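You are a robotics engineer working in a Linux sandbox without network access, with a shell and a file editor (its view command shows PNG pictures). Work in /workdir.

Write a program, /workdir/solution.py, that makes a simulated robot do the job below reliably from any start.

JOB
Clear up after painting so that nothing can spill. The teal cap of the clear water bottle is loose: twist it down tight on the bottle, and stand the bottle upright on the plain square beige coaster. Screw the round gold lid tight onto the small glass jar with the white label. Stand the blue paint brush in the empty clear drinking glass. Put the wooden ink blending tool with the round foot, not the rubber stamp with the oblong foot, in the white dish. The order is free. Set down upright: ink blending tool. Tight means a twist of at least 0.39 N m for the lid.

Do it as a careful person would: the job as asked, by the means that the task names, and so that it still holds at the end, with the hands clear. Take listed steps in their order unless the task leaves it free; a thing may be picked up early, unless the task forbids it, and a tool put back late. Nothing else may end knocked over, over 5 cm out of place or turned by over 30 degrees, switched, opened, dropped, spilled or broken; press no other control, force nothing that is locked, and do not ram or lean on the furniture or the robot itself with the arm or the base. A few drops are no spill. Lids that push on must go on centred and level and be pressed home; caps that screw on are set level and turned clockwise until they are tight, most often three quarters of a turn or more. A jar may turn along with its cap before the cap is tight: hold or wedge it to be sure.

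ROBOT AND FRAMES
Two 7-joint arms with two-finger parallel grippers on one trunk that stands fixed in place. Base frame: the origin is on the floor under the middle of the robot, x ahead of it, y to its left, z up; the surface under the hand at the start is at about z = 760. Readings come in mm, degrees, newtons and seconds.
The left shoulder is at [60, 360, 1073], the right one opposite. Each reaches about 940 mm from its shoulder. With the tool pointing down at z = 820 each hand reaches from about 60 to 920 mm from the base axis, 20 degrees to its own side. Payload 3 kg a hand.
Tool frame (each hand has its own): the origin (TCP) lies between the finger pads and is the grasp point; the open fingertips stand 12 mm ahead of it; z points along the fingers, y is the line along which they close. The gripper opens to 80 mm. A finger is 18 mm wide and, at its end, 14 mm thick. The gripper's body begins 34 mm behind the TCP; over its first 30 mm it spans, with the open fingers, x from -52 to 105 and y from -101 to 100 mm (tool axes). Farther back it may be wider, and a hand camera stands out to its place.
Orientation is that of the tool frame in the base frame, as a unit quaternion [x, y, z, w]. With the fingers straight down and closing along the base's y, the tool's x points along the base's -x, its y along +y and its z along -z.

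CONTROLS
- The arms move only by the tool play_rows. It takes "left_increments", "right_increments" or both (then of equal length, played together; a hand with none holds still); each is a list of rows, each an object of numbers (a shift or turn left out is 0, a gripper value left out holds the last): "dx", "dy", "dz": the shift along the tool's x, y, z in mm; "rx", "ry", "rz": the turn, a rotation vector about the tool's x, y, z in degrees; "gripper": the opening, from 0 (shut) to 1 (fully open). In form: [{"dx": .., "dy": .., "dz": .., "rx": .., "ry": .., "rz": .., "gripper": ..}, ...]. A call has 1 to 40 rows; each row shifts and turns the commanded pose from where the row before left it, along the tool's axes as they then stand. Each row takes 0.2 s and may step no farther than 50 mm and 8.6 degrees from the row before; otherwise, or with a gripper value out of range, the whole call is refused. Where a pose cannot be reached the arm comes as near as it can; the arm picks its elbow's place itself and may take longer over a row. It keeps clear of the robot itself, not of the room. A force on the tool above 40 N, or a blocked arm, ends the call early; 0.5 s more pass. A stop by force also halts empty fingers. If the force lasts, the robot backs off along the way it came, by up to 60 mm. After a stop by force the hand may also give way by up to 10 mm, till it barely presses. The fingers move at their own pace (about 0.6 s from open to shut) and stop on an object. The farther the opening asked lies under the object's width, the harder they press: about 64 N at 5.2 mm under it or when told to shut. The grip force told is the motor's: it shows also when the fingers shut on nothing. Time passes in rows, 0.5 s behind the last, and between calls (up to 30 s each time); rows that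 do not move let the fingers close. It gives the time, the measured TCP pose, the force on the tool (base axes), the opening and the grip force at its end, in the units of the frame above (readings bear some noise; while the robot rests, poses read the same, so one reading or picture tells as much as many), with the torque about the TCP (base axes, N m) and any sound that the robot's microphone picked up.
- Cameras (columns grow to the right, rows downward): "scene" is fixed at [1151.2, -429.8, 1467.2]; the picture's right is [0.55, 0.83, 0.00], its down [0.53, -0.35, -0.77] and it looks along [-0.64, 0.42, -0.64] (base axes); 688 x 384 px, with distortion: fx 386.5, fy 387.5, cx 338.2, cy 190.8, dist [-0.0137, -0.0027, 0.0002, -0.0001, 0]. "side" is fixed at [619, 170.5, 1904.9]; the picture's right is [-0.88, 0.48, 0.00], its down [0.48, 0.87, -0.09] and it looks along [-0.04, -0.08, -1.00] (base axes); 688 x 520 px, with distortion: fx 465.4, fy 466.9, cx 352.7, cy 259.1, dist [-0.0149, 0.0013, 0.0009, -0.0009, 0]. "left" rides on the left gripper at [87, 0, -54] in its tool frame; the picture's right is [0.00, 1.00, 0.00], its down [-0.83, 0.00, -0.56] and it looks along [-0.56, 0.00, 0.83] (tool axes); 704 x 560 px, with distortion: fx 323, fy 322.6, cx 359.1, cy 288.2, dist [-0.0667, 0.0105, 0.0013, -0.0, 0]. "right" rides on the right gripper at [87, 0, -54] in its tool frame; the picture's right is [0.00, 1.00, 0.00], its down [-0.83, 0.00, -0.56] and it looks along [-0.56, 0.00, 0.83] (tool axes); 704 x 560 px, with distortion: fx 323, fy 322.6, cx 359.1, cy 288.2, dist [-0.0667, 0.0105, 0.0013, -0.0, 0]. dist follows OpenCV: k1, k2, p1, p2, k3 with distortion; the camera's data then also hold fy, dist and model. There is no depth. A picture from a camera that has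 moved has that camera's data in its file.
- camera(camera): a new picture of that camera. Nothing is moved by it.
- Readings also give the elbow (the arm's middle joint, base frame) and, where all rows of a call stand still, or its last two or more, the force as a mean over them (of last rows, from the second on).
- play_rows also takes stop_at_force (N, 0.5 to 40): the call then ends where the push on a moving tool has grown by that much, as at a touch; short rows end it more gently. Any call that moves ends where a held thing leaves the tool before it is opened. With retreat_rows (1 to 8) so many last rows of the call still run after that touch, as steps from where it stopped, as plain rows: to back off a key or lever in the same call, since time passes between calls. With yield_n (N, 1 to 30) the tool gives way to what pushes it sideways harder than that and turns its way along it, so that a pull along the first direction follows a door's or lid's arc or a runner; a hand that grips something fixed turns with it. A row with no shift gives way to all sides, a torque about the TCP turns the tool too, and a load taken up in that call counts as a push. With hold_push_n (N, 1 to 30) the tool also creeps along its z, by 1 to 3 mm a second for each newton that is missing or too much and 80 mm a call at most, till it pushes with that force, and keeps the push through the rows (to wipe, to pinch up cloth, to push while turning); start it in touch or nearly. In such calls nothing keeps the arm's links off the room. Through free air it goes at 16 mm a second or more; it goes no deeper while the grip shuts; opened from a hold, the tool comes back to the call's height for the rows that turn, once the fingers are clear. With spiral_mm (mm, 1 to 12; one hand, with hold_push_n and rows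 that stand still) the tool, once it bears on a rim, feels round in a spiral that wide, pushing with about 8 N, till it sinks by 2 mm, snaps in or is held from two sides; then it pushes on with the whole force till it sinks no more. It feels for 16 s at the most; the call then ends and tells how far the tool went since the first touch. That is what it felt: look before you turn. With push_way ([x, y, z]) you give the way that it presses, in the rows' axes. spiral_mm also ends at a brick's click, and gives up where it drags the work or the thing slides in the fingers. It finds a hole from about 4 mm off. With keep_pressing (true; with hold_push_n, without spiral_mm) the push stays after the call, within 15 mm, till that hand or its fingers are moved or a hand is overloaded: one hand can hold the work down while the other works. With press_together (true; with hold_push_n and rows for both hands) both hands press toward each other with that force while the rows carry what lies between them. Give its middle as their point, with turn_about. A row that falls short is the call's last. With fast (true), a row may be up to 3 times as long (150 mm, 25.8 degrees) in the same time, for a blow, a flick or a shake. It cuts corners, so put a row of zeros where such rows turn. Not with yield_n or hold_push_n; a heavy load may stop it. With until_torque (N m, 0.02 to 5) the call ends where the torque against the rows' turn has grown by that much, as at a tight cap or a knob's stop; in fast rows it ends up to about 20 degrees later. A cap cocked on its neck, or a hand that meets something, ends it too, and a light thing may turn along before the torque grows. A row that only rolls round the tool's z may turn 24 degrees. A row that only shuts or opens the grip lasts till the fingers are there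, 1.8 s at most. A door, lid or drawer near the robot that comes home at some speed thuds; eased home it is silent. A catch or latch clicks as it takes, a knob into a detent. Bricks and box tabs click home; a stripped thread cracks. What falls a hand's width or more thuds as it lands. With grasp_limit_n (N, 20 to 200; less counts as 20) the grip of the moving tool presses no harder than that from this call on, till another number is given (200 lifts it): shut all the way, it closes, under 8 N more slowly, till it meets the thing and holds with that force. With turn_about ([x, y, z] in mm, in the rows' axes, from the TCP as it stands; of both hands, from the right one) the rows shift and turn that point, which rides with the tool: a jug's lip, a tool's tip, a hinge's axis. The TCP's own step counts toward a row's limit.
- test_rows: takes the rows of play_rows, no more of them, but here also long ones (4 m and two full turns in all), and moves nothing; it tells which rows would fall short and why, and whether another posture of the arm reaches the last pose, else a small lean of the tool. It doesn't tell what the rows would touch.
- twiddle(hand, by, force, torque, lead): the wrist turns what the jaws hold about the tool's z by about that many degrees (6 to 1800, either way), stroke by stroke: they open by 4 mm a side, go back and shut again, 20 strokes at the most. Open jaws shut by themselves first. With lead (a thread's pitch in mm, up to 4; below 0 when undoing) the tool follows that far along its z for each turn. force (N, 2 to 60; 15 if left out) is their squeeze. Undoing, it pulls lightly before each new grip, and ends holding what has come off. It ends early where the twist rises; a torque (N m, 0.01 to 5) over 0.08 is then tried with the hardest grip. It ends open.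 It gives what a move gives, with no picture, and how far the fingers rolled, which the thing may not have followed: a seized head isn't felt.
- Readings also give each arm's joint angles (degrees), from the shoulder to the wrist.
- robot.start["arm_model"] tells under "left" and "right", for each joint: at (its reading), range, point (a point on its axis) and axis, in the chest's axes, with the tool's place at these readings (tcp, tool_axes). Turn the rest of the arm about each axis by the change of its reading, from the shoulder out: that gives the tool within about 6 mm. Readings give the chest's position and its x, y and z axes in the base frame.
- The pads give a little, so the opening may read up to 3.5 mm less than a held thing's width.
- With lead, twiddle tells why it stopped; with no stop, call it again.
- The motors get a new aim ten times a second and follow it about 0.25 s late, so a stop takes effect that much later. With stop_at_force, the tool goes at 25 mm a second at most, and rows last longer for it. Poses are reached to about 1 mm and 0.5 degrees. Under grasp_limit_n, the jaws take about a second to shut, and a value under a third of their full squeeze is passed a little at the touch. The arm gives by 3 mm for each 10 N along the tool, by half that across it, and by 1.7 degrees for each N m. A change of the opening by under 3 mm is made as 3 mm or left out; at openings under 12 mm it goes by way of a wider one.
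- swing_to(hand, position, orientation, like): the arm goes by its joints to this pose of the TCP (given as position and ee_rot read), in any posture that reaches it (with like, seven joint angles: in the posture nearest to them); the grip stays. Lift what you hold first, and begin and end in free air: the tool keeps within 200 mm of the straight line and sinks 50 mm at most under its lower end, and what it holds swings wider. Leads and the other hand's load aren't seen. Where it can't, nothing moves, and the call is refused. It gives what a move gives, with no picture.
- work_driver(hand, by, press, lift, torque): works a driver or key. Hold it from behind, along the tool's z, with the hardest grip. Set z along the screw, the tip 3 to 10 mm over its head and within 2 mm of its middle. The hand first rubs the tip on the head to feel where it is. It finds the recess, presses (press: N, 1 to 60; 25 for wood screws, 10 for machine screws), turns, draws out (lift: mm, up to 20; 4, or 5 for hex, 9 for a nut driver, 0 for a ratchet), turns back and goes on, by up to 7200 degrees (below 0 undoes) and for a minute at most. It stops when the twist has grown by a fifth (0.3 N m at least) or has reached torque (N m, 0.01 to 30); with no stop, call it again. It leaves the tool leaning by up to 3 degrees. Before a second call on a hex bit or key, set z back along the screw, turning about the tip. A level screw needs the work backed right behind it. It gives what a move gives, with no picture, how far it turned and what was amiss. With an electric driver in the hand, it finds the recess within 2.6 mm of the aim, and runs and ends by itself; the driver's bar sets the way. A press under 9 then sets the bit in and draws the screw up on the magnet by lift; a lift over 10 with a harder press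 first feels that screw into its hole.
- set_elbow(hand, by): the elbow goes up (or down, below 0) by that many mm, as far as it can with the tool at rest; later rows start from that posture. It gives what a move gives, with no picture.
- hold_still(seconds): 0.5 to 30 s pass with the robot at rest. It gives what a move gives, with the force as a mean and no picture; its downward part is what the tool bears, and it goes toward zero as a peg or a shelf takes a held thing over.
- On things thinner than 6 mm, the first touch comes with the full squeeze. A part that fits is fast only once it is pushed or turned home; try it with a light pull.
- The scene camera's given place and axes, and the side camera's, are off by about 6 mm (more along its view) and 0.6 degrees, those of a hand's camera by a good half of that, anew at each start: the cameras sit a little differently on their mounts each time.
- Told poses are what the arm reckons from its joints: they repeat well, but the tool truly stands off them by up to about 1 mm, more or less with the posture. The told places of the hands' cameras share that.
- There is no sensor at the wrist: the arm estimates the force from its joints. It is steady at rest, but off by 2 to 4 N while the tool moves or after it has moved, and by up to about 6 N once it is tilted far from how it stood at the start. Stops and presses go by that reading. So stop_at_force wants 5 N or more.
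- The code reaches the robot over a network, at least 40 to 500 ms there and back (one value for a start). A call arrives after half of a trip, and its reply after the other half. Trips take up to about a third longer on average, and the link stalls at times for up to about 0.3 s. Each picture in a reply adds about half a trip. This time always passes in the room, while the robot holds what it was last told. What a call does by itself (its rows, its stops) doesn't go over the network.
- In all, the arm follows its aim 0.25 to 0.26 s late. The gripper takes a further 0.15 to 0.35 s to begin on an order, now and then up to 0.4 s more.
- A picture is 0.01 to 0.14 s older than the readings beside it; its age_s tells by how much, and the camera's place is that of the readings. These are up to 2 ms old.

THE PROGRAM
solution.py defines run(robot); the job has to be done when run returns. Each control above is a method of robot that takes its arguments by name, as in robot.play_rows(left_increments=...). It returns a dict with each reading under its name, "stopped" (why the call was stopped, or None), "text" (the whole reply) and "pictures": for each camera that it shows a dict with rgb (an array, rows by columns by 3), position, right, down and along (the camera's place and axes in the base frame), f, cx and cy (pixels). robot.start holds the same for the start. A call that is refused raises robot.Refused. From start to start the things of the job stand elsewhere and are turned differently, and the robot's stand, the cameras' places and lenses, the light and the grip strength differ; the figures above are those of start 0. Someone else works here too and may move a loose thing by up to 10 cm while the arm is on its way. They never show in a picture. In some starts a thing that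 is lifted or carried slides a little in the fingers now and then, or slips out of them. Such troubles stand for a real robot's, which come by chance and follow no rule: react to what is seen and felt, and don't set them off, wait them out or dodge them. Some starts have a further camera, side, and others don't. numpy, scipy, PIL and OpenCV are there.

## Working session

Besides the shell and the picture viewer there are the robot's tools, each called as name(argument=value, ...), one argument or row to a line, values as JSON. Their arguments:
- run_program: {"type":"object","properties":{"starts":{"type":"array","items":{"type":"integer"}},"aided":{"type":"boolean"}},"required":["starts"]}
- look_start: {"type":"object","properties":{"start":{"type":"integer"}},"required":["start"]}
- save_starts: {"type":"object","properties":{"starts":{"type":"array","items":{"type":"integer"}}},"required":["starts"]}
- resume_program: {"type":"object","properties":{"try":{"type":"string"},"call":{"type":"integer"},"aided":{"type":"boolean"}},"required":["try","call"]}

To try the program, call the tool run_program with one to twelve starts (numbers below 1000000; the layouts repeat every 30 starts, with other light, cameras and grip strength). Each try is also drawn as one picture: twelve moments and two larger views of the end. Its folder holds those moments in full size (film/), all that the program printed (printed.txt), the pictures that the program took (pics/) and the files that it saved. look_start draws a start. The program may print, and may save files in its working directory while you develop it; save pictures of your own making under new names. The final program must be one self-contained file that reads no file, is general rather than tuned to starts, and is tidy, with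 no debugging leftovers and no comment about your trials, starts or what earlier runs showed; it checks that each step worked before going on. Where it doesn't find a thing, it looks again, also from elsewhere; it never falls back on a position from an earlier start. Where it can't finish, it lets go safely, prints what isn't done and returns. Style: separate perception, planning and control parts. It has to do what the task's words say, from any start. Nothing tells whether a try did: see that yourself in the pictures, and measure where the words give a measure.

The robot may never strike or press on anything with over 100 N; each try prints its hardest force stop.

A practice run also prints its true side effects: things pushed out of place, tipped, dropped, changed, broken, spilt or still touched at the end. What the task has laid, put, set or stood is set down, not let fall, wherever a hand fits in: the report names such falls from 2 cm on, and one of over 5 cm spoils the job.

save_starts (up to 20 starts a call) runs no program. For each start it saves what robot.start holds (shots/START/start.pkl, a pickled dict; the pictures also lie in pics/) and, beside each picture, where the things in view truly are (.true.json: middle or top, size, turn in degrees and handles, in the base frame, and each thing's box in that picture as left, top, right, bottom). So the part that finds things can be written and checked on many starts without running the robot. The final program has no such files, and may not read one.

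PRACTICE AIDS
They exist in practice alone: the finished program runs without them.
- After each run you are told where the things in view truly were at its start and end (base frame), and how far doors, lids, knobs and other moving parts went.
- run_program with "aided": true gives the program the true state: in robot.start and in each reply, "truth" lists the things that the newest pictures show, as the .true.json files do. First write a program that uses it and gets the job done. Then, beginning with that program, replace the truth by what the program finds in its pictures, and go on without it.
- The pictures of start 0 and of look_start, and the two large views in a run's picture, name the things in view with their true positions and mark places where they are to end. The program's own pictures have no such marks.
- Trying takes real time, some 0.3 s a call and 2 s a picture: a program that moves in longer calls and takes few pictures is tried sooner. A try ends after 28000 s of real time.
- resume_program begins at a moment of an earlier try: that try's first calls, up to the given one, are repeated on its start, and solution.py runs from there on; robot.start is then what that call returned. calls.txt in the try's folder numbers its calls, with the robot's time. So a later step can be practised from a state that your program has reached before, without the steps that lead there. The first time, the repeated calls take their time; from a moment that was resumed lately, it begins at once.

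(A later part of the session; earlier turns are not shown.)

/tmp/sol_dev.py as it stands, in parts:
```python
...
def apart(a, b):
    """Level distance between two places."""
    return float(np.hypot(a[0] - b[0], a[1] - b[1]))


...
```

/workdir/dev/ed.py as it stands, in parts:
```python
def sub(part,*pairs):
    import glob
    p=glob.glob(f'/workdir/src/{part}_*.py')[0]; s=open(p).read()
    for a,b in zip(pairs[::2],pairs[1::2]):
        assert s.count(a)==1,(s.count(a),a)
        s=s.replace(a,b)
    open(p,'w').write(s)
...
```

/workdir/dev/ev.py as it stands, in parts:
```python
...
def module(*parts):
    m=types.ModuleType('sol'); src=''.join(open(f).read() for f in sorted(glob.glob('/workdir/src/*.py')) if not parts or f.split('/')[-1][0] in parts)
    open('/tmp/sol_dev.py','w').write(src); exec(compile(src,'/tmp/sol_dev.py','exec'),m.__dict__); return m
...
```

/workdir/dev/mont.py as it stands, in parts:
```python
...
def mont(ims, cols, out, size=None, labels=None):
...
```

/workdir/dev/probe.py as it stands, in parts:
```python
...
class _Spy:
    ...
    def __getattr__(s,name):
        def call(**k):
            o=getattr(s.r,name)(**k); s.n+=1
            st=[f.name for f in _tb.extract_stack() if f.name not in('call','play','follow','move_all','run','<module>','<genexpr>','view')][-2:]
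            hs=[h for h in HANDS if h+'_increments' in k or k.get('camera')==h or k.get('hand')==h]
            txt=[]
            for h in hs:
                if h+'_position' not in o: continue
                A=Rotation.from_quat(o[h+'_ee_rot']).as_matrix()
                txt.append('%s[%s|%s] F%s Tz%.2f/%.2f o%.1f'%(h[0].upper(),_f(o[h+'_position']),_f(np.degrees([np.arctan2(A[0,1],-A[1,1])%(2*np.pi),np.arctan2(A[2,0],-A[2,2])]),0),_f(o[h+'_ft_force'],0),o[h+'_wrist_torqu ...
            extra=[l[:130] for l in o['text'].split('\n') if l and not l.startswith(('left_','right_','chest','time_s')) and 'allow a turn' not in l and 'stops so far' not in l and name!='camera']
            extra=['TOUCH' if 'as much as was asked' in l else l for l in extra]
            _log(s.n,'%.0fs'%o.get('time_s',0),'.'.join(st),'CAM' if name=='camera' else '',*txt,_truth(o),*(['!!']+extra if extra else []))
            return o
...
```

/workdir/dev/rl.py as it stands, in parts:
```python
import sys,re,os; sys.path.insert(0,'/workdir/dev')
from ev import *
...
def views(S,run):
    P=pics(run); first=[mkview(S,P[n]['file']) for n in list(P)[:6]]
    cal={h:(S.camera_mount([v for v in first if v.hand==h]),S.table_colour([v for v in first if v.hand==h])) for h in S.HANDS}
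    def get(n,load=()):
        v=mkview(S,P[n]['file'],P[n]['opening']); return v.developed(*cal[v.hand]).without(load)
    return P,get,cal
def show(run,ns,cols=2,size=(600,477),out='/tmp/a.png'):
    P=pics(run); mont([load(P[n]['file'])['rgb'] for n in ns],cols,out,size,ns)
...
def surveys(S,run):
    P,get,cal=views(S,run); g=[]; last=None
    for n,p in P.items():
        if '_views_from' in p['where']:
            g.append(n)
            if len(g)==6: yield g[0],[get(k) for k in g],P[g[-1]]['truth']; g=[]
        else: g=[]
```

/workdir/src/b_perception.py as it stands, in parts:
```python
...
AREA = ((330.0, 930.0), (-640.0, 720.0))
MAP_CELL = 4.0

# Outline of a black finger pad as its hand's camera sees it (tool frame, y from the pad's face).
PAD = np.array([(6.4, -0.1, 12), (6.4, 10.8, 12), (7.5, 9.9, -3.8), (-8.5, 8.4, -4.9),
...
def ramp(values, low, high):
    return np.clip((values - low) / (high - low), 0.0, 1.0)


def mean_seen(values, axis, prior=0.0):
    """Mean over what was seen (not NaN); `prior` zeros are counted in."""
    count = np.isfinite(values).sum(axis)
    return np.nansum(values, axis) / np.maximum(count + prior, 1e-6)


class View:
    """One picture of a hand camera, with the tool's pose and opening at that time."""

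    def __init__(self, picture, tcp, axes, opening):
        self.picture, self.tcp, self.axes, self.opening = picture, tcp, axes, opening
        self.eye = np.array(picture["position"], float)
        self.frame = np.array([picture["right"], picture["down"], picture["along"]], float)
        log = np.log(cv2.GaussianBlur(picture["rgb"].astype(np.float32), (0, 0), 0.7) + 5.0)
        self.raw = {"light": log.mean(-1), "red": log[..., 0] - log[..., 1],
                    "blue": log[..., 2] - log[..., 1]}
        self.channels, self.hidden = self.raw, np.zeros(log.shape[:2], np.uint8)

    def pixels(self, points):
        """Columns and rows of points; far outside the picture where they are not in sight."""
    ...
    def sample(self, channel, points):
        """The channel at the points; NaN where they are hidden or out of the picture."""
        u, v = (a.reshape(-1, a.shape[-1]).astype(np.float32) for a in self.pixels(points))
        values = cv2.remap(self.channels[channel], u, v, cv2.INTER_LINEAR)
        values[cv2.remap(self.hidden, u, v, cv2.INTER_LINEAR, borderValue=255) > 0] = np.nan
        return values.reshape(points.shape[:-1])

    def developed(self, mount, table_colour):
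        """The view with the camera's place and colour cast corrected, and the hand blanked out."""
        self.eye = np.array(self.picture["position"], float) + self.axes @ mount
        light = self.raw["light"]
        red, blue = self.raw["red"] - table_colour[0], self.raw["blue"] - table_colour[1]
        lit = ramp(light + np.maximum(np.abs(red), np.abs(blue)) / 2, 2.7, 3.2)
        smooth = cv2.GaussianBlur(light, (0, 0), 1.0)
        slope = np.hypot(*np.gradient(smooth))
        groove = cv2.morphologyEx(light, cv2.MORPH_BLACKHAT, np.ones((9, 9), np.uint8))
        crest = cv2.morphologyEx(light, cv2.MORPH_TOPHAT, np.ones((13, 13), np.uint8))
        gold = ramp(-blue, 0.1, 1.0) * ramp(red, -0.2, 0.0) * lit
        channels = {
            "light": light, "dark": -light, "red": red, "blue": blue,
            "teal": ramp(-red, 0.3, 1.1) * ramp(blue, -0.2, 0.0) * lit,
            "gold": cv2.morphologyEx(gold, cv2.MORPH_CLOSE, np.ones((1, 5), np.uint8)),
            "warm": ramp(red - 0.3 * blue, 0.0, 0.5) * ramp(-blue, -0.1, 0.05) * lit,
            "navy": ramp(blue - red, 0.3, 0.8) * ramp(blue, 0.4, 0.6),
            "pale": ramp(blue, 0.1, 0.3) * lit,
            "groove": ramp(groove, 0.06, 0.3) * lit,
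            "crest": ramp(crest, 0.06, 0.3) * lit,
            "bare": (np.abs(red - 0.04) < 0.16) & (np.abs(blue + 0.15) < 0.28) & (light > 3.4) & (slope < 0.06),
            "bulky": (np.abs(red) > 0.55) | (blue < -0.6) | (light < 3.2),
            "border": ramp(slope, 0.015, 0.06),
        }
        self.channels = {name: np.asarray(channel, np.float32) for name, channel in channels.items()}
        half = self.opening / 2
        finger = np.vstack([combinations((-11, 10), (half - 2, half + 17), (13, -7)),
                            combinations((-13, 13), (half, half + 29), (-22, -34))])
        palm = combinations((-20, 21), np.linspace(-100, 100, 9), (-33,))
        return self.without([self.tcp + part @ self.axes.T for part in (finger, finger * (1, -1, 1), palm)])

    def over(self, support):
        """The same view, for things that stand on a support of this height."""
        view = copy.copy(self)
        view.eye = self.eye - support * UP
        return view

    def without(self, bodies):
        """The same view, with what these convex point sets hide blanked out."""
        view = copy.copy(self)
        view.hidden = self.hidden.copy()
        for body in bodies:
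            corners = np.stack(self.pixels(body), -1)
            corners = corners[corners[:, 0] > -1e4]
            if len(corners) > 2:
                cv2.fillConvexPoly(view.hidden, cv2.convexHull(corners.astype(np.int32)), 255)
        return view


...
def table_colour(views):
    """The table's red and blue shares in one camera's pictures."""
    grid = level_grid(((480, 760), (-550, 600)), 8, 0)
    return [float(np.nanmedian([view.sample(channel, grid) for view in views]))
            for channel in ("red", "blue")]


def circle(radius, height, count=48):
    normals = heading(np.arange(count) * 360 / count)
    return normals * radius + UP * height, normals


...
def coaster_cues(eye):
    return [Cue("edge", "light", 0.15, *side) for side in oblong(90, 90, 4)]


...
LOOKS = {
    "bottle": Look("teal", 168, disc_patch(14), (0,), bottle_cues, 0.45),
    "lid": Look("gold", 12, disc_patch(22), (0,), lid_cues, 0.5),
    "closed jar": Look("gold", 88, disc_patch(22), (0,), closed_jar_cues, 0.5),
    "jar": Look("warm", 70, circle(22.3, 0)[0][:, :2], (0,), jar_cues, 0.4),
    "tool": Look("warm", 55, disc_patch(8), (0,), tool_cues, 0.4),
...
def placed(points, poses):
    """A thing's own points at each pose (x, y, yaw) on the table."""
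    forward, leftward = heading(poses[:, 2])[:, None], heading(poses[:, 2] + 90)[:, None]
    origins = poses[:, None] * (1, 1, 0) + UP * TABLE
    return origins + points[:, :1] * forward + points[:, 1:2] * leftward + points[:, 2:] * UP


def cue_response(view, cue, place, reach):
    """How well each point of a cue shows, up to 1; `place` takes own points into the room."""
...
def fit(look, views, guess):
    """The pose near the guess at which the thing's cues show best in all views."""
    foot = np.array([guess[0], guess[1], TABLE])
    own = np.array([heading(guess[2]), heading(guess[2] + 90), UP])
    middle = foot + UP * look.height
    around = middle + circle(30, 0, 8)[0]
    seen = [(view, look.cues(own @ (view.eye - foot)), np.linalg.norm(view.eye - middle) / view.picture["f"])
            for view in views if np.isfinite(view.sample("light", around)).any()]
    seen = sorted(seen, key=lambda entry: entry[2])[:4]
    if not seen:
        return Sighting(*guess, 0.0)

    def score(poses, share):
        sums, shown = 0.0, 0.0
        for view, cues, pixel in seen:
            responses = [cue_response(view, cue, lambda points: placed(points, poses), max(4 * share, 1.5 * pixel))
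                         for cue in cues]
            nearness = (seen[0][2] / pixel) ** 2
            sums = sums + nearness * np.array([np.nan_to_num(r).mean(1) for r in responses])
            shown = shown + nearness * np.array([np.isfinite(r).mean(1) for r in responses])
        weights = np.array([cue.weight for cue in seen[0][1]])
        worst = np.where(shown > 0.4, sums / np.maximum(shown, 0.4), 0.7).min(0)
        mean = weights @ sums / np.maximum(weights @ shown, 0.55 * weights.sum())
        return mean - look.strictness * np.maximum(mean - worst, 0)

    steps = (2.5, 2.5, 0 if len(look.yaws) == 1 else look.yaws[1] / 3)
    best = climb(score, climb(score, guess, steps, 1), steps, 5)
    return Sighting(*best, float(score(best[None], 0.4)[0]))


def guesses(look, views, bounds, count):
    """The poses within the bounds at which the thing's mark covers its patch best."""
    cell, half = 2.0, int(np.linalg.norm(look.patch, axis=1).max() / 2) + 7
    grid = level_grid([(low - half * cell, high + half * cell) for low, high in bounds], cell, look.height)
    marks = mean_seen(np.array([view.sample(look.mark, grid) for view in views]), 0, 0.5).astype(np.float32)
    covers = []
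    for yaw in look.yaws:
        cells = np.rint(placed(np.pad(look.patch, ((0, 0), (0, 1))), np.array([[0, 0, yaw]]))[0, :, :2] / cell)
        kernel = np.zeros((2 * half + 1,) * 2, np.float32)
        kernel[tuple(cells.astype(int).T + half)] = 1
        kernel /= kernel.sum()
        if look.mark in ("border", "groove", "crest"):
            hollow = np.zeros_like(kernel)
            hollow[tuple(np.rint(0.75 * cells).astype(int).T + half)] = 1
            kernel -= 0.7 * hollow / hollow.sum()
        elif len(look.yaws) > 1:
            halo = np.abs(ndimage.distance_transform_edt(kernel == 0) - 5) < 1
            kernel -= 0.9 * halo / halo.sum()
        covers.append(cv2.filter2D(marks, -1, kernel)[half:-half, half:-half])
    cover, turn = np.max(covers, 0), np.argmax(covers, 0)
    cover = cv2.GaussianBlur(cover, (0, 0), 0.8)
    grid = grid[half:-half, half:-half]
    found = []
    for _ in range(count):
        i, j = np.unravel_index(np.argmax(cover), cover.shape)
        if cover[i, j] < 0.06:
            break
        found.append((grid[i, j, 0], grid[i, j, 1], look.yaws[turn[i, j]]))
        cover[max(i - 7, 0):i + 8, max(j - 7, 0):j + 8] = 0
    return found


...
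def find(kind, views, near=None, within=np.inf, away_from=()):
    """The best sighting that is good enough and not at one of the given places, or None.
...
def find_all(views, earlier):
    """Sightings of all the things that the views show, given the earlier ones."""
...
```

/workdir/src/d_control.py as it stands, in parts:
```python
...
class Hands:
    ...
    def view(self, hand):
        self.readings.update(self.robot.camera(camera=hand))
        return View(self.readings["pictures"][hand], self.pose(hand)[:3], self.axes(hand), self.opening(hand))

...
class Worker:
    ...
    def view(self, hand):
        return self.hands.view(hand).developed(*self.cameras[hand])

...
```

```bash
cd /workdir
cat > /tmp/t1.py <<'E'
import sys; sys.path.insert(0,'/workdir/dev')
from rl import *
import cv2
S=module('a','b')
ims=[];labs=[]
for run in ('018_start65','018_start75'):
    for i,(n,V,T) in enumerate(surveys(S,run)):
        if i<2: continue
        c=T['coaster']; b=S.find('bottle',V)
        bott=S.placed(S.BOTTLE_HULL,np.array([b[:3]]))
        W=[v.without(bott) for v in V]
        f=S.fit(S.LOOKS['coaster'],W,(c[0],c[1],c[3])); print(run,n,c,f)
        for v in sorted(W,key=lambda v:S.apart(v.eye,c))[:4]:
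            P=np.array([f[:3]])
            print('  ',[ '%.2f/%.2f'%(S.mean_seen(r,1)[0],np.isfinite(r).mean()) for r in [S.cue_response(v,q,lambda p:S.placed(p,P),1.8) for q in S.coaster_cues(None)]])
            u,w=v.pixels(np.array([[c[0],c[1],764]])); u,w=int(u[0]),int(w[0])
            im=np.pad(v.picture['rgb'],((100,100),(100,100),(0,0)))[w+20:w+180,u+20:u+180]
            ims.append(cv2.resize(im,(320,320),interpolation=cv2.INTER_CUBIC)); labs.append(run[-2:])
        break
mont(ims,4,'/tmp/a.png',(320,320),labs)
E
python3 /tmp/t1.py
```

```text
018_start65 92 (564.0, 305.0, 762.0, -163.0, 0.0) Sighting(x=np.float64(561.5), y=np.float64(304.53125), yaw=np.float64(-162.27083333333334), score=0.7830952142179012)
   ['0.82/0.58', '0.75/0.58', '0.93/0.33', '0.94/0.25']
   ['0.90/0.50', '0.74/0.17', '0.89/1.00', '0.91/1.00']
   ['0.62/1.00', '0.80/1.00', '0.90/0.42', '0.94/0.17']
   ['0.39/1.00', '0.30/0.83', '0.88/0.50', '0.04/0.25']
018_start75 89 (435.0, 212.0, 762.0, 1.0, 0.0) Sighting(x=435.0, y=212.0, yaw=1.0, score=0.0)
   ['0.85/1.00', '0.80/1.00', '0.01/0.25', '0.82/0.42']
   ['0.58/1.00', '0.07/0.42', '0.00/0.25', '0.73/1.00']
   ['0.91/1.00', '0.94/1.00', '0.02/0.50', '0.31/0.25']
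   ['0.07/1.00', '0.29/0.25', '0.89/0.42', '0.88/0.83']
```

View /tmp/a.png

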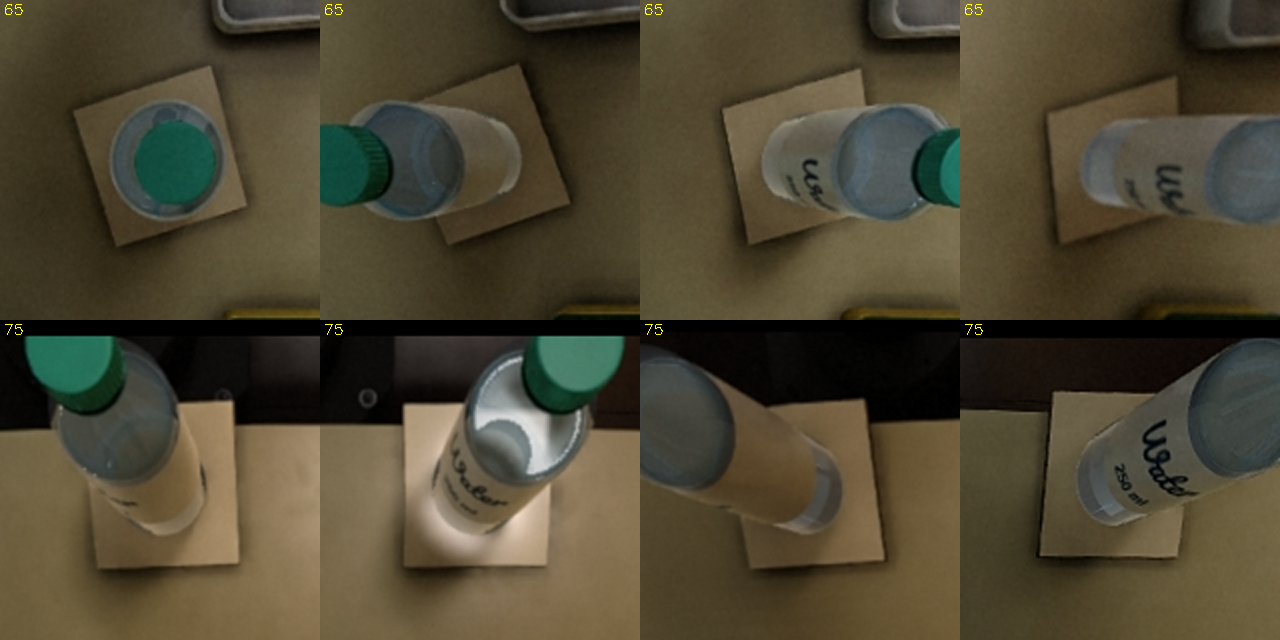

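```bash
cd /workdir; cat dev/ed.py; cat > /tmp/e.py <<'E'
import sys; sys.path.insert(0,'/workdir/dev')
from ed import *
sub('b','''    around = middle + circle(30, 0, 8)[0]
''','''    around = middle + look.patch @ own[:2]
''',
'''        log = np.log(cv2.GaussianBlur(picture["rgb"].astype(np.float32), (0, 0), 0.7) + 5.0)
        self.raw = {"light": log.mean(-1), "red": log[..., 0] - log[..., 1],
                    "blue": log[..., 2] - log[..., 1]}
        self.channels, self.hidden = self.raw, np.zeros(log.shape[:2], np.uint8)
''','''        log = np.log(cv2.GaussianBlur(picture["rgb"].astype(np.float32), (0, 0), 0.7) + 5.0)
        self.channels = packed(light=log.mean(-1), red=log[..., 0] - log[..., 1], blue=log[..., 2] - log[..., 1])
        self.hidden = np.zeros(log.shape[:2], np.uint8)
''',
'''        values = cv2.remap(self.channels[channel], u, v, cv2.INTER_LINEAR)
''','''        values = cv2.remap(self.channels[channel], u, v, cv2.INTER_LINEAR) * CHANNEL_STEP
''',
'''        light = self.raw["light"]
        red, blue = self.raw["red"] - table_colour[0], self.raw["blue"] - table_colour[1]
''','''        light, red, blue = (self.channels[name] * CHANNEL_STEP for name in ("light", "red", "blue"))
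        red, blue = red - table_colour[0], blue - table_colour[1]
''',
'''        self.eye = np.array(self.picture["position"], float) + self.axes @ mount
''','',
'''        channels = {
            "light": light, "dark": -light, "red": red, "blue": blue,
            "teal": ramp(-red, 0.3, 1.1) * ramp(blue, -0.2, 0.0) * lit,
            "gold": cv2.morphologyEx(gold, cv2.MORPH_CLOSE, np.ones((1, 5), np.uint8)),
            "warm": ramp(red - 0.3 * blue, 0.0, 0.5) * ramp(-blue, -0.1, 0.05) * lit,
            "navy": ramp(blue - red, 0.3, 0.8) * ramp(blue, 0.4, 0.6),
            "pale": ramp(blue, 0.1, 0.3) * lit,
            "groove": ramp(groove, 0.06, 0.3) * lit,
            "crest": ramp(crest, 0.06, 0.3) * lit,
            "bare": (np.abs(red - 0.04) < 0.16) & (np.abs(blue + 0.15) < 0.28) & (light > 3.4) & (slope < 0.06),
            "bulky": (np.abs(red) > 0.55) | (blue < -0.6) | (light < 3.2),
            "border": ramp(slope, 0.015, 0.06),
        }
        self.channels = {name: np.asarray(channel, np.float32) for name, channel in channels.items()}
''','''        view = copy.copy(self)
        view.eye = self.eye + self.axes @ mount
        view.channels = packed(
            light=light, dark=-light, red=red, blue=blue,
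            teal=ramp(-red, 0.3, 1.1) * ramp(blue, -0.2, 0.0) * lit,
            gold=cv2.morphologyEx(gold, cv2.MORPH_CLOSE, np.ones((1, 5), np.uint8)),
            warm=ramp(red - 0.3 * blue, 0.0, 0.5) * ramp(-blue, -0.1, 0.05) * lit,
            navy=ramp(blue - red, 0.3, 0.8) * ramp(blue, 0.4, 0.6),
            pale=ramp(blue, 0.1, 0.3) * lit,
            groove=ramp(groove, 0.06, 0.3) * lit,
            crest=ramp(crest, 0.06, 0.3) * lit,
            bare=(np.abs(red - 0.04) < 0.16) & (np.abs(blue + 0.15) < 0.28) & (light > 3.4) & (slope < 0.06),
            bulky=(np.abs(red) > 0.55) | (blue < -0.6) | (light < 3.2),
            border=ramp(slope, 0.015, 0.06))
''',
'''        return self.without([self.tcp + part''','''        return view.without([self.tcp + part''',
'''MAP_CELL = 4.0
''','''MAP_CELL = 4.0
CHANNEL_STEP = np.float32(1 / 4096)
''',
'''class View:''','''def packed(**channels):
    """Channels of a picture as whole numbers of CHANNEL_STEP, to save memory."""
    return {name: np.rint(channel / CHANNEL_STEP).astype(np.int16) for name, channel in channels.items()}


class View:''',
'''    marks = mean_seen(np.array([view.sample(look.mark, grid) for view in views]), 0, 0.5).astype(np.float32)
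    covers = []
    for yaw in look.yaws:
''','''    marks = mean_seen(np.array([view.sample(look.mark, grid) for view in views]), 0, 0.5).astype(np.float32)
    cover, yaws = np.full_like(marks, -1.0), np.zeros_like(marks)
    for yaw in look.yaws:
''',
'''        covers.append(cv2.filter2D(marks, -1, kernel)[half:-half, half:-half])
    cover, turn = np.max(covers, 0), np.argmax(covers, 0)
    cover = cv2.GaussianBlur(cover, (0, 0), 0.8)
    grid = grid[half:-half, half:-half]
''','''        trial = cv2.filter2D(marks, -1, kernel)
        yaws[trial > cover] = yaw
        cover = np.maximum(cover, trial)
    grid, yaws, cover = (part[half:-half, half:-half] for part in (grid, yaws, cv2.GaussianBlur(cover, (0, 0), 0.8)))
''',
'''        found.append((grid[i, j, 0], grid[i, j, 1], look.yaws[turn[i, j]]))
''','''        found.append((grid[i, j, 0], grid[i, j, 1], float(yaws[i, j])))
''')
E
python3 /tmp/e.py; cat > /tmp/t2.py <<'E'
import sys; sys.path.insert(0,'/workdir/dev')
from rl import *
import resource
S=module('a','b')
rss=lambda: resource.getrusage(resource.RUSAGE_SELF).ru_maxrss//1024
print(rss())
for run in ('018_start65','018_start75'):
    e={}
    for i,(n,V,T) in enumerate(surveys(S,run)):
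        print(rss(),end=' ')
        t0=time.time(); e=S.find_all(V,e); print(n,' '.join('%s(%.0f %.0f s%.2f)'%(k,s.x,s.y,s.score) for k,s in e.items()),'%.1fs'%(time.time()-t0),rss())
        if i==2: break
E
python3 /tmp/t2.py
```

```text
def sub(part,*pairs):
    import glob
    p=glob.glob(f'/workdir/src/{part}_*.py')[0]; s=open(p).read()
    for a,b in zip(pairs[::2],pairs[1::2]):
        assert s.count(a)==1,(s.count(a),a)
        s=s.replace(a,b)
    open(p,'w').write(s)
def fn(part,name,new):
    """replace the def/class called name (any indent) by new text"""
    import glob,re
    p=glob.glob(f'/workdir/src/{part}_*.py')[0]; L=open(p).read().split('\n')
    idx=[i for i,l in enumerate(L) if re.match(r'\s*(def|class) '+name+r'\b',l)]; assert len(idx)==1,(name,idx)
    i=idx[0]; ind=len(L[i])-len(L[i].lstrip()); j=i+1
    while j<len(L) and (not L[j].strip() or len(L[j])-len(L[j].lstrip())>ind): j+=1
    k=j
    while not L[k-1].strip(): k-=1
    L[i:(k if new else j)]=new.strip('\n').split('\n') if new else []
    open(p,'w').write('\n'.join(L))
78
190 2 bottle(683 -123 s0.89) brush(647 -362 s0.83) glass(605 84 s0.79) dish(436 397 s0.61) coaster(562 305 s0.82) jar(640 -24 s0.57) lid(519 -221 s0.81) stamp(737 10 s0.48) tool(591 -255 s0.79) 9.9s 199
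267 28 bottle(683 -123 s0.91) brush(647 -362 s0.84) glass(606 84 s0.76) dish(436 397 s0.66) coaster(562 305 s0.80) jar(641 -24 s0.60) lid(519 -221 s0.82) stamp(736 10 s0.49) tool(433 398 s0.83) 10.3s 267
270 92 bottle(563 304 s0.80) brush(647 -362 s0.83) glass(605 84 s0.74) dish(436 397 s0.64) coaster(562 305 s0.81) jar(641 -24 s0.60) lid(519 -221 s0.81) stamp(737 10 s0.48) tool(433 397 s0.83) 10.5s 270
271 2 bottle(616 62 s0.81) brush(783 -12 s0.86) glass(621 229 s0.62) coaster(437 211 s0.69) jar(642 -224 s0.73) lid(519 -171 s0.81) stamp(738 60 s0.53) tool(518 102 s0.74) 10.1s 271
271 27 bottle(616 62 s0.79) brush(783 -12 s0.86) glass(621 230 s0.59) dish(494 560 s0.46) coaster(438 211 s0.69) jar(642 -224 s0.75) lid(519 -171 s0.80) stamp(738 60 s0.52) tool(492 561 s0.87) 9.0s 271
271 89 bottle(435 210 s0.73) brush(782 -12 s0.86) glass(620 229 s0.65) dish(493 560 s0.46) coaster(436 211 s0.65) jar(642 -224 s0.75) lid(518 -171 s0.78) stamp(737 61 s0.50) tool(491 561 s0.88) 10.0s 271
```

```bash
cd /workdir; grep -n -B6 -A3 TROUBLE runs/018_start72/log.txt | cut -c1-260; echo; python3 dev/sl.py runs/018_* | cut -c1-300 | head -40; grep -c 'leant' runs/018_*/log.txt | grep -v ':0'
```

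```text
140-126 299s travel.approach  R[671.1 -371.5 997.2|290 -30] F5 1 2 Tz0.29/0.02 o65.9 
141-127 304s travel.approach  L[626.9 -249.3 933.7|290 83] F2 0 5 Tz-0.12/0.29 o79.9 J-2 100 86 88 2 -17 80 
142-128 306s travel.approach  L[624.9 -249.7 909.0|290 83] F1 -1 4 Tz0.10/0.30 o79.9 J-1 100 78 85 -25 -17 109  !! left hand out of reach, approached as far as the arm can: row 6 (row 6: joint 2, 7 at its end (1 is at the shoulder); short by 5.0
143-129 308s travel.approach  L[623.1 -249.8 904.2|290 82] F0 -1 4 Tz0.15/0.31 o79.9 J-1 100 78 85 -26 -17 110  !! left hand out of reach, approached as far as the arm can: row 3 (row 3: joint 2, 7 at its end (1 is at the shoulder); short by 5.0
144-130 309s travel.approach  L[621.3 -250.3 899.1|290 82] F0 -0 4 Tz0.21/0.29 o79.9 J-0 100 76 84 -29 -17 114  !! left hand out of reach, approached as far as the arm can: row 3 (row 3: joint 2, 7 at its end (1 is at the shoulder); short by 6.0
145-131 311s travel.approach  L[620.0 -249.7 894.8|290 82] F-1 -0 4 Tz0.23/0.29 o79.9 J-0 100 76 85 -29 -17 114  !! left hand out of reach, approached as far as the arm can: row 3 (row 3: joint 2, 7 at its end (1 is at the shoulder); short by 6.0
146:  TROUBLE something is in the hand's way
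147-132 312s tighten.move  R[677.7 -389.7 1032.0|290 -30] F3 2 -0 Tz0.03/0.23 o65.9 
148-133 314s tighten.move  R[677.9 -390.3 1031.6|290 -30] F2 2 0 Tz0.05/0.22 o65.9 
149-134 315s tighten.move  L[621.5 -249.1 897.2|290 82] F-1 -1 3 Tz0.20/0.04 o79.9  !! left hand out of reach, approached as far as the arm can: row 2 (row 2: joint 2, 7 at its end (1 is at the shoulder); short by 4.0

runs/018_start63 169:travel.approach MOVED notebook [ 0. 62. 17.  0.  0.]; 177:carry.move SLID brush [  0.5 -19.6] tilt 20; 184:put_brush_away.move SLID brush [22.8 -0. ] tilt 65; 185:put_brush_away.move SLID brush [143.3  -0. ] tilt 65
runs/018_start65 312:carry.move SLID brush [-1.  -3.7] tilt 5; 313:carry.move SLID brush [ 0.1 -3.4] tilt 10; 320:put_brush_away.move SLID brush [29.4 -0. ] tilt 62; 321:put_brush_away.move SLID brush [155.6  -0. ] tilt 62
runs/018_start67 208:carry.move SLID brush [0.4 1.9] tilt 3; 216:put_brush_away.move SLID brush [31.6 -0. ] tilt 60; 217:put_brush_away.move SLID brush [153.2  -0. ] tilt 60
runs/018_start72 19:carry.move SLID tool [0.7 2.8] tilt 1; 226:carry.move SLID brush [ 0.1 -5.3] tilt 5; 227:carry.move SLID brush [ 0.7 -6.3] tilt 23; 234:put_brush_away.move SLID brush [27.5 -0. ] tilt 61; 235:put_brush_away.move SLID brush [134.1  -0. ] tilt 61
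runs/018_start74 229:carry.move SLID brush [ 0.3 -7.1] tilt 6; 230:carry.move SLID brush [-0.5 -2.4] tilt 8; 237:put_brush_away.move SLID brush [31.8 -0. ] tilt 63; 238:put_brush_away.move SLID brush [130.1  -0. ] tilt 63
runs/018_start75 
runs/018_start78 179:carry.move SLID brush [ 2.2 -3.1] tilt 26; 181:put_brush_away.move SLID brush [ 2.6 -0. ] tilt 81; 186:put_brush_away.move SLID brush [33.4 -0. ] tilt 62; 187:put_brush_away.move SLID brush [147.2  -0. ] tilt 62
runs/018_start79 20:carry.move SLID tool [ 63.7 -53.2] tilt 97; 57:carry.move SLID tool [-18.6 -21.3] tilt 4; 142:carry.move SLID lid [ 0.6 -4.5] tilt 0; 210:carry.move SLID brush [-0.   3.1] tilt 4; 218:put_brush_away.move SLID brush [31.1 -0. ] tilt 62; 219:put_brush_away.move SLID brush [153.9  -
runs/018_start80 179:carry.move SLID brush [ 0.7 -4. ] tilt 25; 180:carry.move SLID brush [ 0.5 -2.9] tilt 26; 187:put_brush_away.move SLID brush [37. -0.] tilt 63; 188:put_brush_away.move SLID brush [160.5  -0. ] tilt 63
runs/018_start82 194:carry.move SLID brush [0.5 6.4] tilt 14; 195:carry.move SLID brush [-0.3  1.7] tilt 34; 202:put_brush_away.move SLID brush [32.4 -0. ] tilt 60; 203:put_brush_away.move SLID brush [167.1  -0. ] tilt 60
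runs/018_start83 179:carry.move SLID brush [ -0.6 -13.5] tilt 23; 180:carry.move SLID brush [ 0.1 -6.2] tilt 36; 187:put_brush_away.move SLID brush [33.3 -0. ] tilt 60; 188:put_brush_away.move SLID brush [154.4  -0. ] tilt 60
runs/018_start85 215:carry.move SLID brush [ 0.  -4.8] tilt 7; 216:carry.move SLID brush [ 0.5 -3. ] tilt 10; 223:put_brush_away.move SLID brush [26.5 -0. ] tilt 61; 224:put_brush_away.move SLID brush [154.9  -0. ] tilt 61
```

```bash
cd /workdir; cat > /tmp/t3.py <<'E'
import sys; sys.path.insert(0,'/workdir/dev')
from rl import *
S=module('a','b')
O=types.ModuleType('old'); src=open('runs/018_start75/solution.py').read().split('# ---------------- DEV PROBE')[0]; exec(src,O.__dict__)
for run in sorted(glob.glob('runs/018_*')):
    run=run[5:]; o=[]
    for M in (O,S):
        P,get,cal=views(M,run); o.append(' '.join(str(np.round(c[0],1))+str(np.round(c[1],2)) for c in cal.values()))
    print(run,*o,sep=' | ')
E
python3 /tmp/t3.py; head -12 runs/018_start75/log.txt | cut -c1-220
```

```text
018_start63 | [-0.7 -1.  -5. ][-0.06 -0.33] [2.3 0.7 3.5][ 0.07 -0.39] | [-0.7 -1.  -5. ][-0.06 -0.33] [2.3 0.7 3.5][ 0.07 -0.39]
018_start65 | [-0.4 -1.1  1.3][ 0.08 -0.31] [ 3.6  0.9 -0.2][ 0.08 -0.28] | [-0.4 -1.1  1.3][ 0.08 -0.31] [ 3.6  0.9 -0.2][ 0.08 -0.28]
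018_start67 | [ 1.   0.4 -4.2][ 0.09 -0.44] [-1.2  2.5  4. ][ 0.04 -0.35] | [ 1.   0.4 -4.2][ 0.09 -0.44] [-1.2  2.5  4. ][ 0.04 -0.35]
018_start72 | [-2.8 -0.9  2.6][ 0.13 -0.35] [ 3.3 -1.8 -3.4][ 0.09 -0.32] | [-2.8 -0.9  2.6][ 0.13 -0.35] [ 3.3 -1.8 -3.4][ 0.09 -0.32]
018_start74 | [4.1 1.4 0.5][ 0.11 -0.51] [-2.1 -3.9  6. ][ 0.13 -0.48] | [4.1 1.4 0.5][ 0.11 -0.51] [-2.1 -3.9  6. ][ 0.13 -0.48]
018_start75 | [ 4.5  1.5 -6.6][ 0.17 -0.44] [-2.1  2.5 -0.5][ 0.08 -0.37] | [ 4.5  1.5 -6.6][ 0.17 -0.44] [-2.1  2.5 -0.5][ 0.08 -0.37]
018_start78 | [ 0.3 -0.5 -1.6][ 0.18 -0.58] [-2.9  0.8  3.5][ 0.1  -0.48] | [ 0.3 -0.5 -1.6][ 0.18 -0.58] [-2.9  0.8  3.5][ 0.1  -0.48]
018_start79 | [3.4 0.9 2.8][ 0.15 -0.42] [ 1.5 -2.8 -4.8][ 0.1  -0.39] | [3.4 0.9 2.8][ 0.15 -0.42] [ 1.5 -2.8 -4.8][ 0.1  -0.39]
018_start80 | [-1.1  0.9  5.2][ 0.13 -0.4 ] [-4.7  0.1  3.1][ 0.16 -0.36] | [-1.1  0.9  5.2][ 0.13 -0.4 ] [-4.7  0.1  3.1][ 0.16 -0.36]
018_start82 | [-0.2  2.1  0.9][ 0.12 -0.44] [-0.9 -0.7  5.4][ 0.13 -0.43] | [-0.2  2.1  0.9][ 0.12 -0.44] [-0.9 -0.7  5.4][ 0.13 -0.43]
018_start83 | [ 0.  -1.2  6.1][ 0.09 -0.31] [-2.9  0.2  2.4][ 0.08 -0.27] | [ 0.  -1.2  6.1][ 0.09 -0.31] [-2.9  0.2  2.4][ 0.08 -0.27]
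018_start85 | [ 4.2 -1.7  2.6][ 0.12 -0.35] [-3.8 -2.4  5.2][ 0.08 -0.32] | [ 4.2 -1.7  2.6][ 0.12 -0.35] [-3.8 -2.4  5.2][ 0.08 -0.32]
START bottle(617 62 844 46 0) coaster(435 212 762 1 0) jar(643 -223 804 -176 0) brush(784 -12 764 5 0) tool(519 103 795 180 0) dish(492 564 776 -99 0) cap(617 62 926 46 0) glass(621 230 810 -77 0) lid(520 -170 767 -90 0)
1 2s _views_from.travel  L[629.7 119.6 1124.9|180 15] F0 1 -2 Tz0.12/-0.02 o80.0 R[630.1 -380.6 1125.1|180 15] F-1 -0 2 Tz-0.02/0.12 o80.0 
2 0s survey._views_from CAM 
3 0s survey._views_from CAM 
4 5s _views_from.travel  L[630.2 290.9 1124.8|180 15] F2 -1 -1 Tz0.05/0.10 o80.0 R[630.7 -209.5 1124.1|180 15] F-0 -2 1 Tz0.10/0.05 o80.0 
5 0s survey._views_from CAM 
6 0s survey._views_from CAM 
7 8s _views_from.travel  L[629.7 459.7 1124.7|180 15] F2 -0 -1 Tz-0.03/0.14 o80.0 R[630.8 -40.3 1125.5|180 15] F-1 -2 0 Tz0.14/-0.03 o80.0 
8 0s survey._views_from CAM 
9 0s survey._views_from CAM 
  SURVEY 6 bottle(616 61 s0.89 e1.3) brush(783 -13 185 s0.87 e1.2) glass(620 229 s0.88 e1.3) dish(491 562 s0.52 e2.1) coaster(434 211 s0.91 e1.6) jar(642 -224 s0.67 e1.4) lid(519 -171 s0.87 e1.5) stamp(738 59 s0.54 e2.1)
10 17s survey.straighten  L[630.2 459.2 1124.5|180 15] F1 0 0 Tz0.07/0.13 o80.0 J-5 14 -5 91 -2 90 -10 
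```

```bash
cd /workdir; cat > /tmp/t3.py <<'E'
import sys; sys.path.insert(0,'/workdir/dev')
from rl import *
S=module('a','b')
O=types.ModuleType('old'); src=open('runs/018_start75/solution.py').read().split('# ---------------- DEV PROBE')[0]; exec(src,O.__dict__)
for M in (O,S):
    n,V,T=next(surveys(M,'018_start75'))
    e=M.find_all(V,{}); print(n,' '.join('%s(%.0f %.0f s%.2f)'%(k,s.x,s.y,s.score) for k,s in e.items()))
print(V[0].picture.keys(),V[0].tcp,V[0].axes)
E
python3 /tmp/t3.py; cat runs/018_start75/pics/00[02]_left.json; echo; cat runs/018_start65/pics/00[02]_left.json; cat dev/cam.py | head -20
```

```text
2 bottle(616 62 s0.81) brush(783 -12 s0.86) glass(621 229 s0.62) coaster(437 211 s0.69) jar(642 -224 s0.73) lid(519 -171 s0.81) stamp(738 60 s0.53) tool(518 102 s0.74)
2 bottle(616 62 s0.81) brush(783 -12 s0.86) glass(621 229 s0.62) coaster(437 211 s0.69) jar(642 -224 s0.73) lid(519 -171 s0.81) stamp(738 60 s0.53) tool(518 102 s0.74)
dict_keys(['position', 'right', 'down', 'along', 'f', 'cx', 'cy', 'fy', 'dist', 'model', 'age_s', 'rgb']) [ 631.34462844  119.76387797 1120.17764165] [[-9.6549189e-01  3.0000000e-04 -2.6050764e-01]
 [ 1.6260000e-05  1.0000000e+00  1.2205500e-03]
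 [ 2.6050764e-01  1.2000000e-03 -9.6549189e-01]]
{"position": [403.5, 265.3, 1159.4], "right": [-0.0001, 1.0, -0.0], "down": [0.8272, 0.0, 0.5619], "along": [0.5619, 0.0, -0.8272], "f": 323.0, "cx": 359.1, "cy": 288.2, "fy": 322.6, "dist": [-0.0667, 0.0105, 0.0013, -0.0, 0], "model": "radial", "age_s": 0.015}{"position": [561.6, 119.7, 1194.4], "right": [0.0003, 1.0, 0.0012], "down": [0.9448, -0.0007, 0.3277], "along": [0.3277, 0.001, -0.9448], "f": 323.0, "cx": 359.1, "cy": 288.2, "fy": 322.6, "dist": [-0.0667, 0.0105, 0.0013, -0.0, 0], "model": "radial", "age_s": 0.044}
{"position": [446.0, 219.1, 1140.9], "right": [0.002, 1.0, -0.0019], "down": [0.826, -0.0007, 0.5637], "along": [0.5637, -0.0027, -0.826], "f": 323.0, "cx": 359.1, "cy": 288.2, "fy": 322.6, "dist": [-0.0667, 0.0105, 0.0013, -0.0, 0], "model": "radial", "age_s": 0.041}{"position": [559.6, 119.8, 1199.1], "right": [0.0003, 1.0, -0.001], "down": [0.9447, 0.0001, 0.328], "along": [0.328, -0.0011, -0.9447], "f": 323.0, "cx": 359.1, "cy": 288.2, "fy": 322.6, "dist": [-0.0667, 0.0105, 0.0013, -0.0, 0], "model": "radial", "age_s": 0.049}import json, cv2, numpy as np
def load(f):
    c=json.load(open(f[:-4]+'.json'))
    c={k:(np.array(v) if isinstance(v,list) else v) for k,v in c.items()}
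    c['rgb']=np.ascontiguousarray(cv2.imread(f)[...,::-1]); return c
def proj(c,P):
    d=np.asarray(P,float)-c['position']; z=d@c['along']; x=d@c['right']/z; y=d@c['down']/z
    k1,k2,p1,p2,k3=c['dist']; r2=x*x+y*y; g=1+k1*r2+k2*r2*r2+k3*r2**3
    return np.stack([c['cx']+c['f']*(x*g+2*p1*x*y+p2*(r2+2*x*x)),c['cy']+c['fy']*(y*g+p1*(r2+2*y*y)+2*p2*x*y)],-1)
def rect(c,o,u,v,ur,vr,s=4,grid=10,gam=0.7):
    U,V=np.meshgrid(np.arange(ur[0],ur[1],1/s),np.arange(vr[1],vr[0],-1/s))
    p=proj(c,np.array(o)+U[...,None]*np.array(u)+V[...,None]*np.array(v)).astype('f')
    im=cv2.remap(c['rgb'],p[...,0],p[...,1],cv2.INTER_CUBIC); im=(255*(im/255.)**gam).astype('uint8')
    if grid:
        for a in range(ur[0],ur[1],grid):
            for b in range(vr[0],vr[1],grid):
                cv2.circle(im,(int((a-ur[0])*s),int((vr[1]-b)*s)),2 if (a%50==0 and b%50==0) else 1,(255,0,0) if a==0 or b==0 else (0,80,255),-1)
    return im
```

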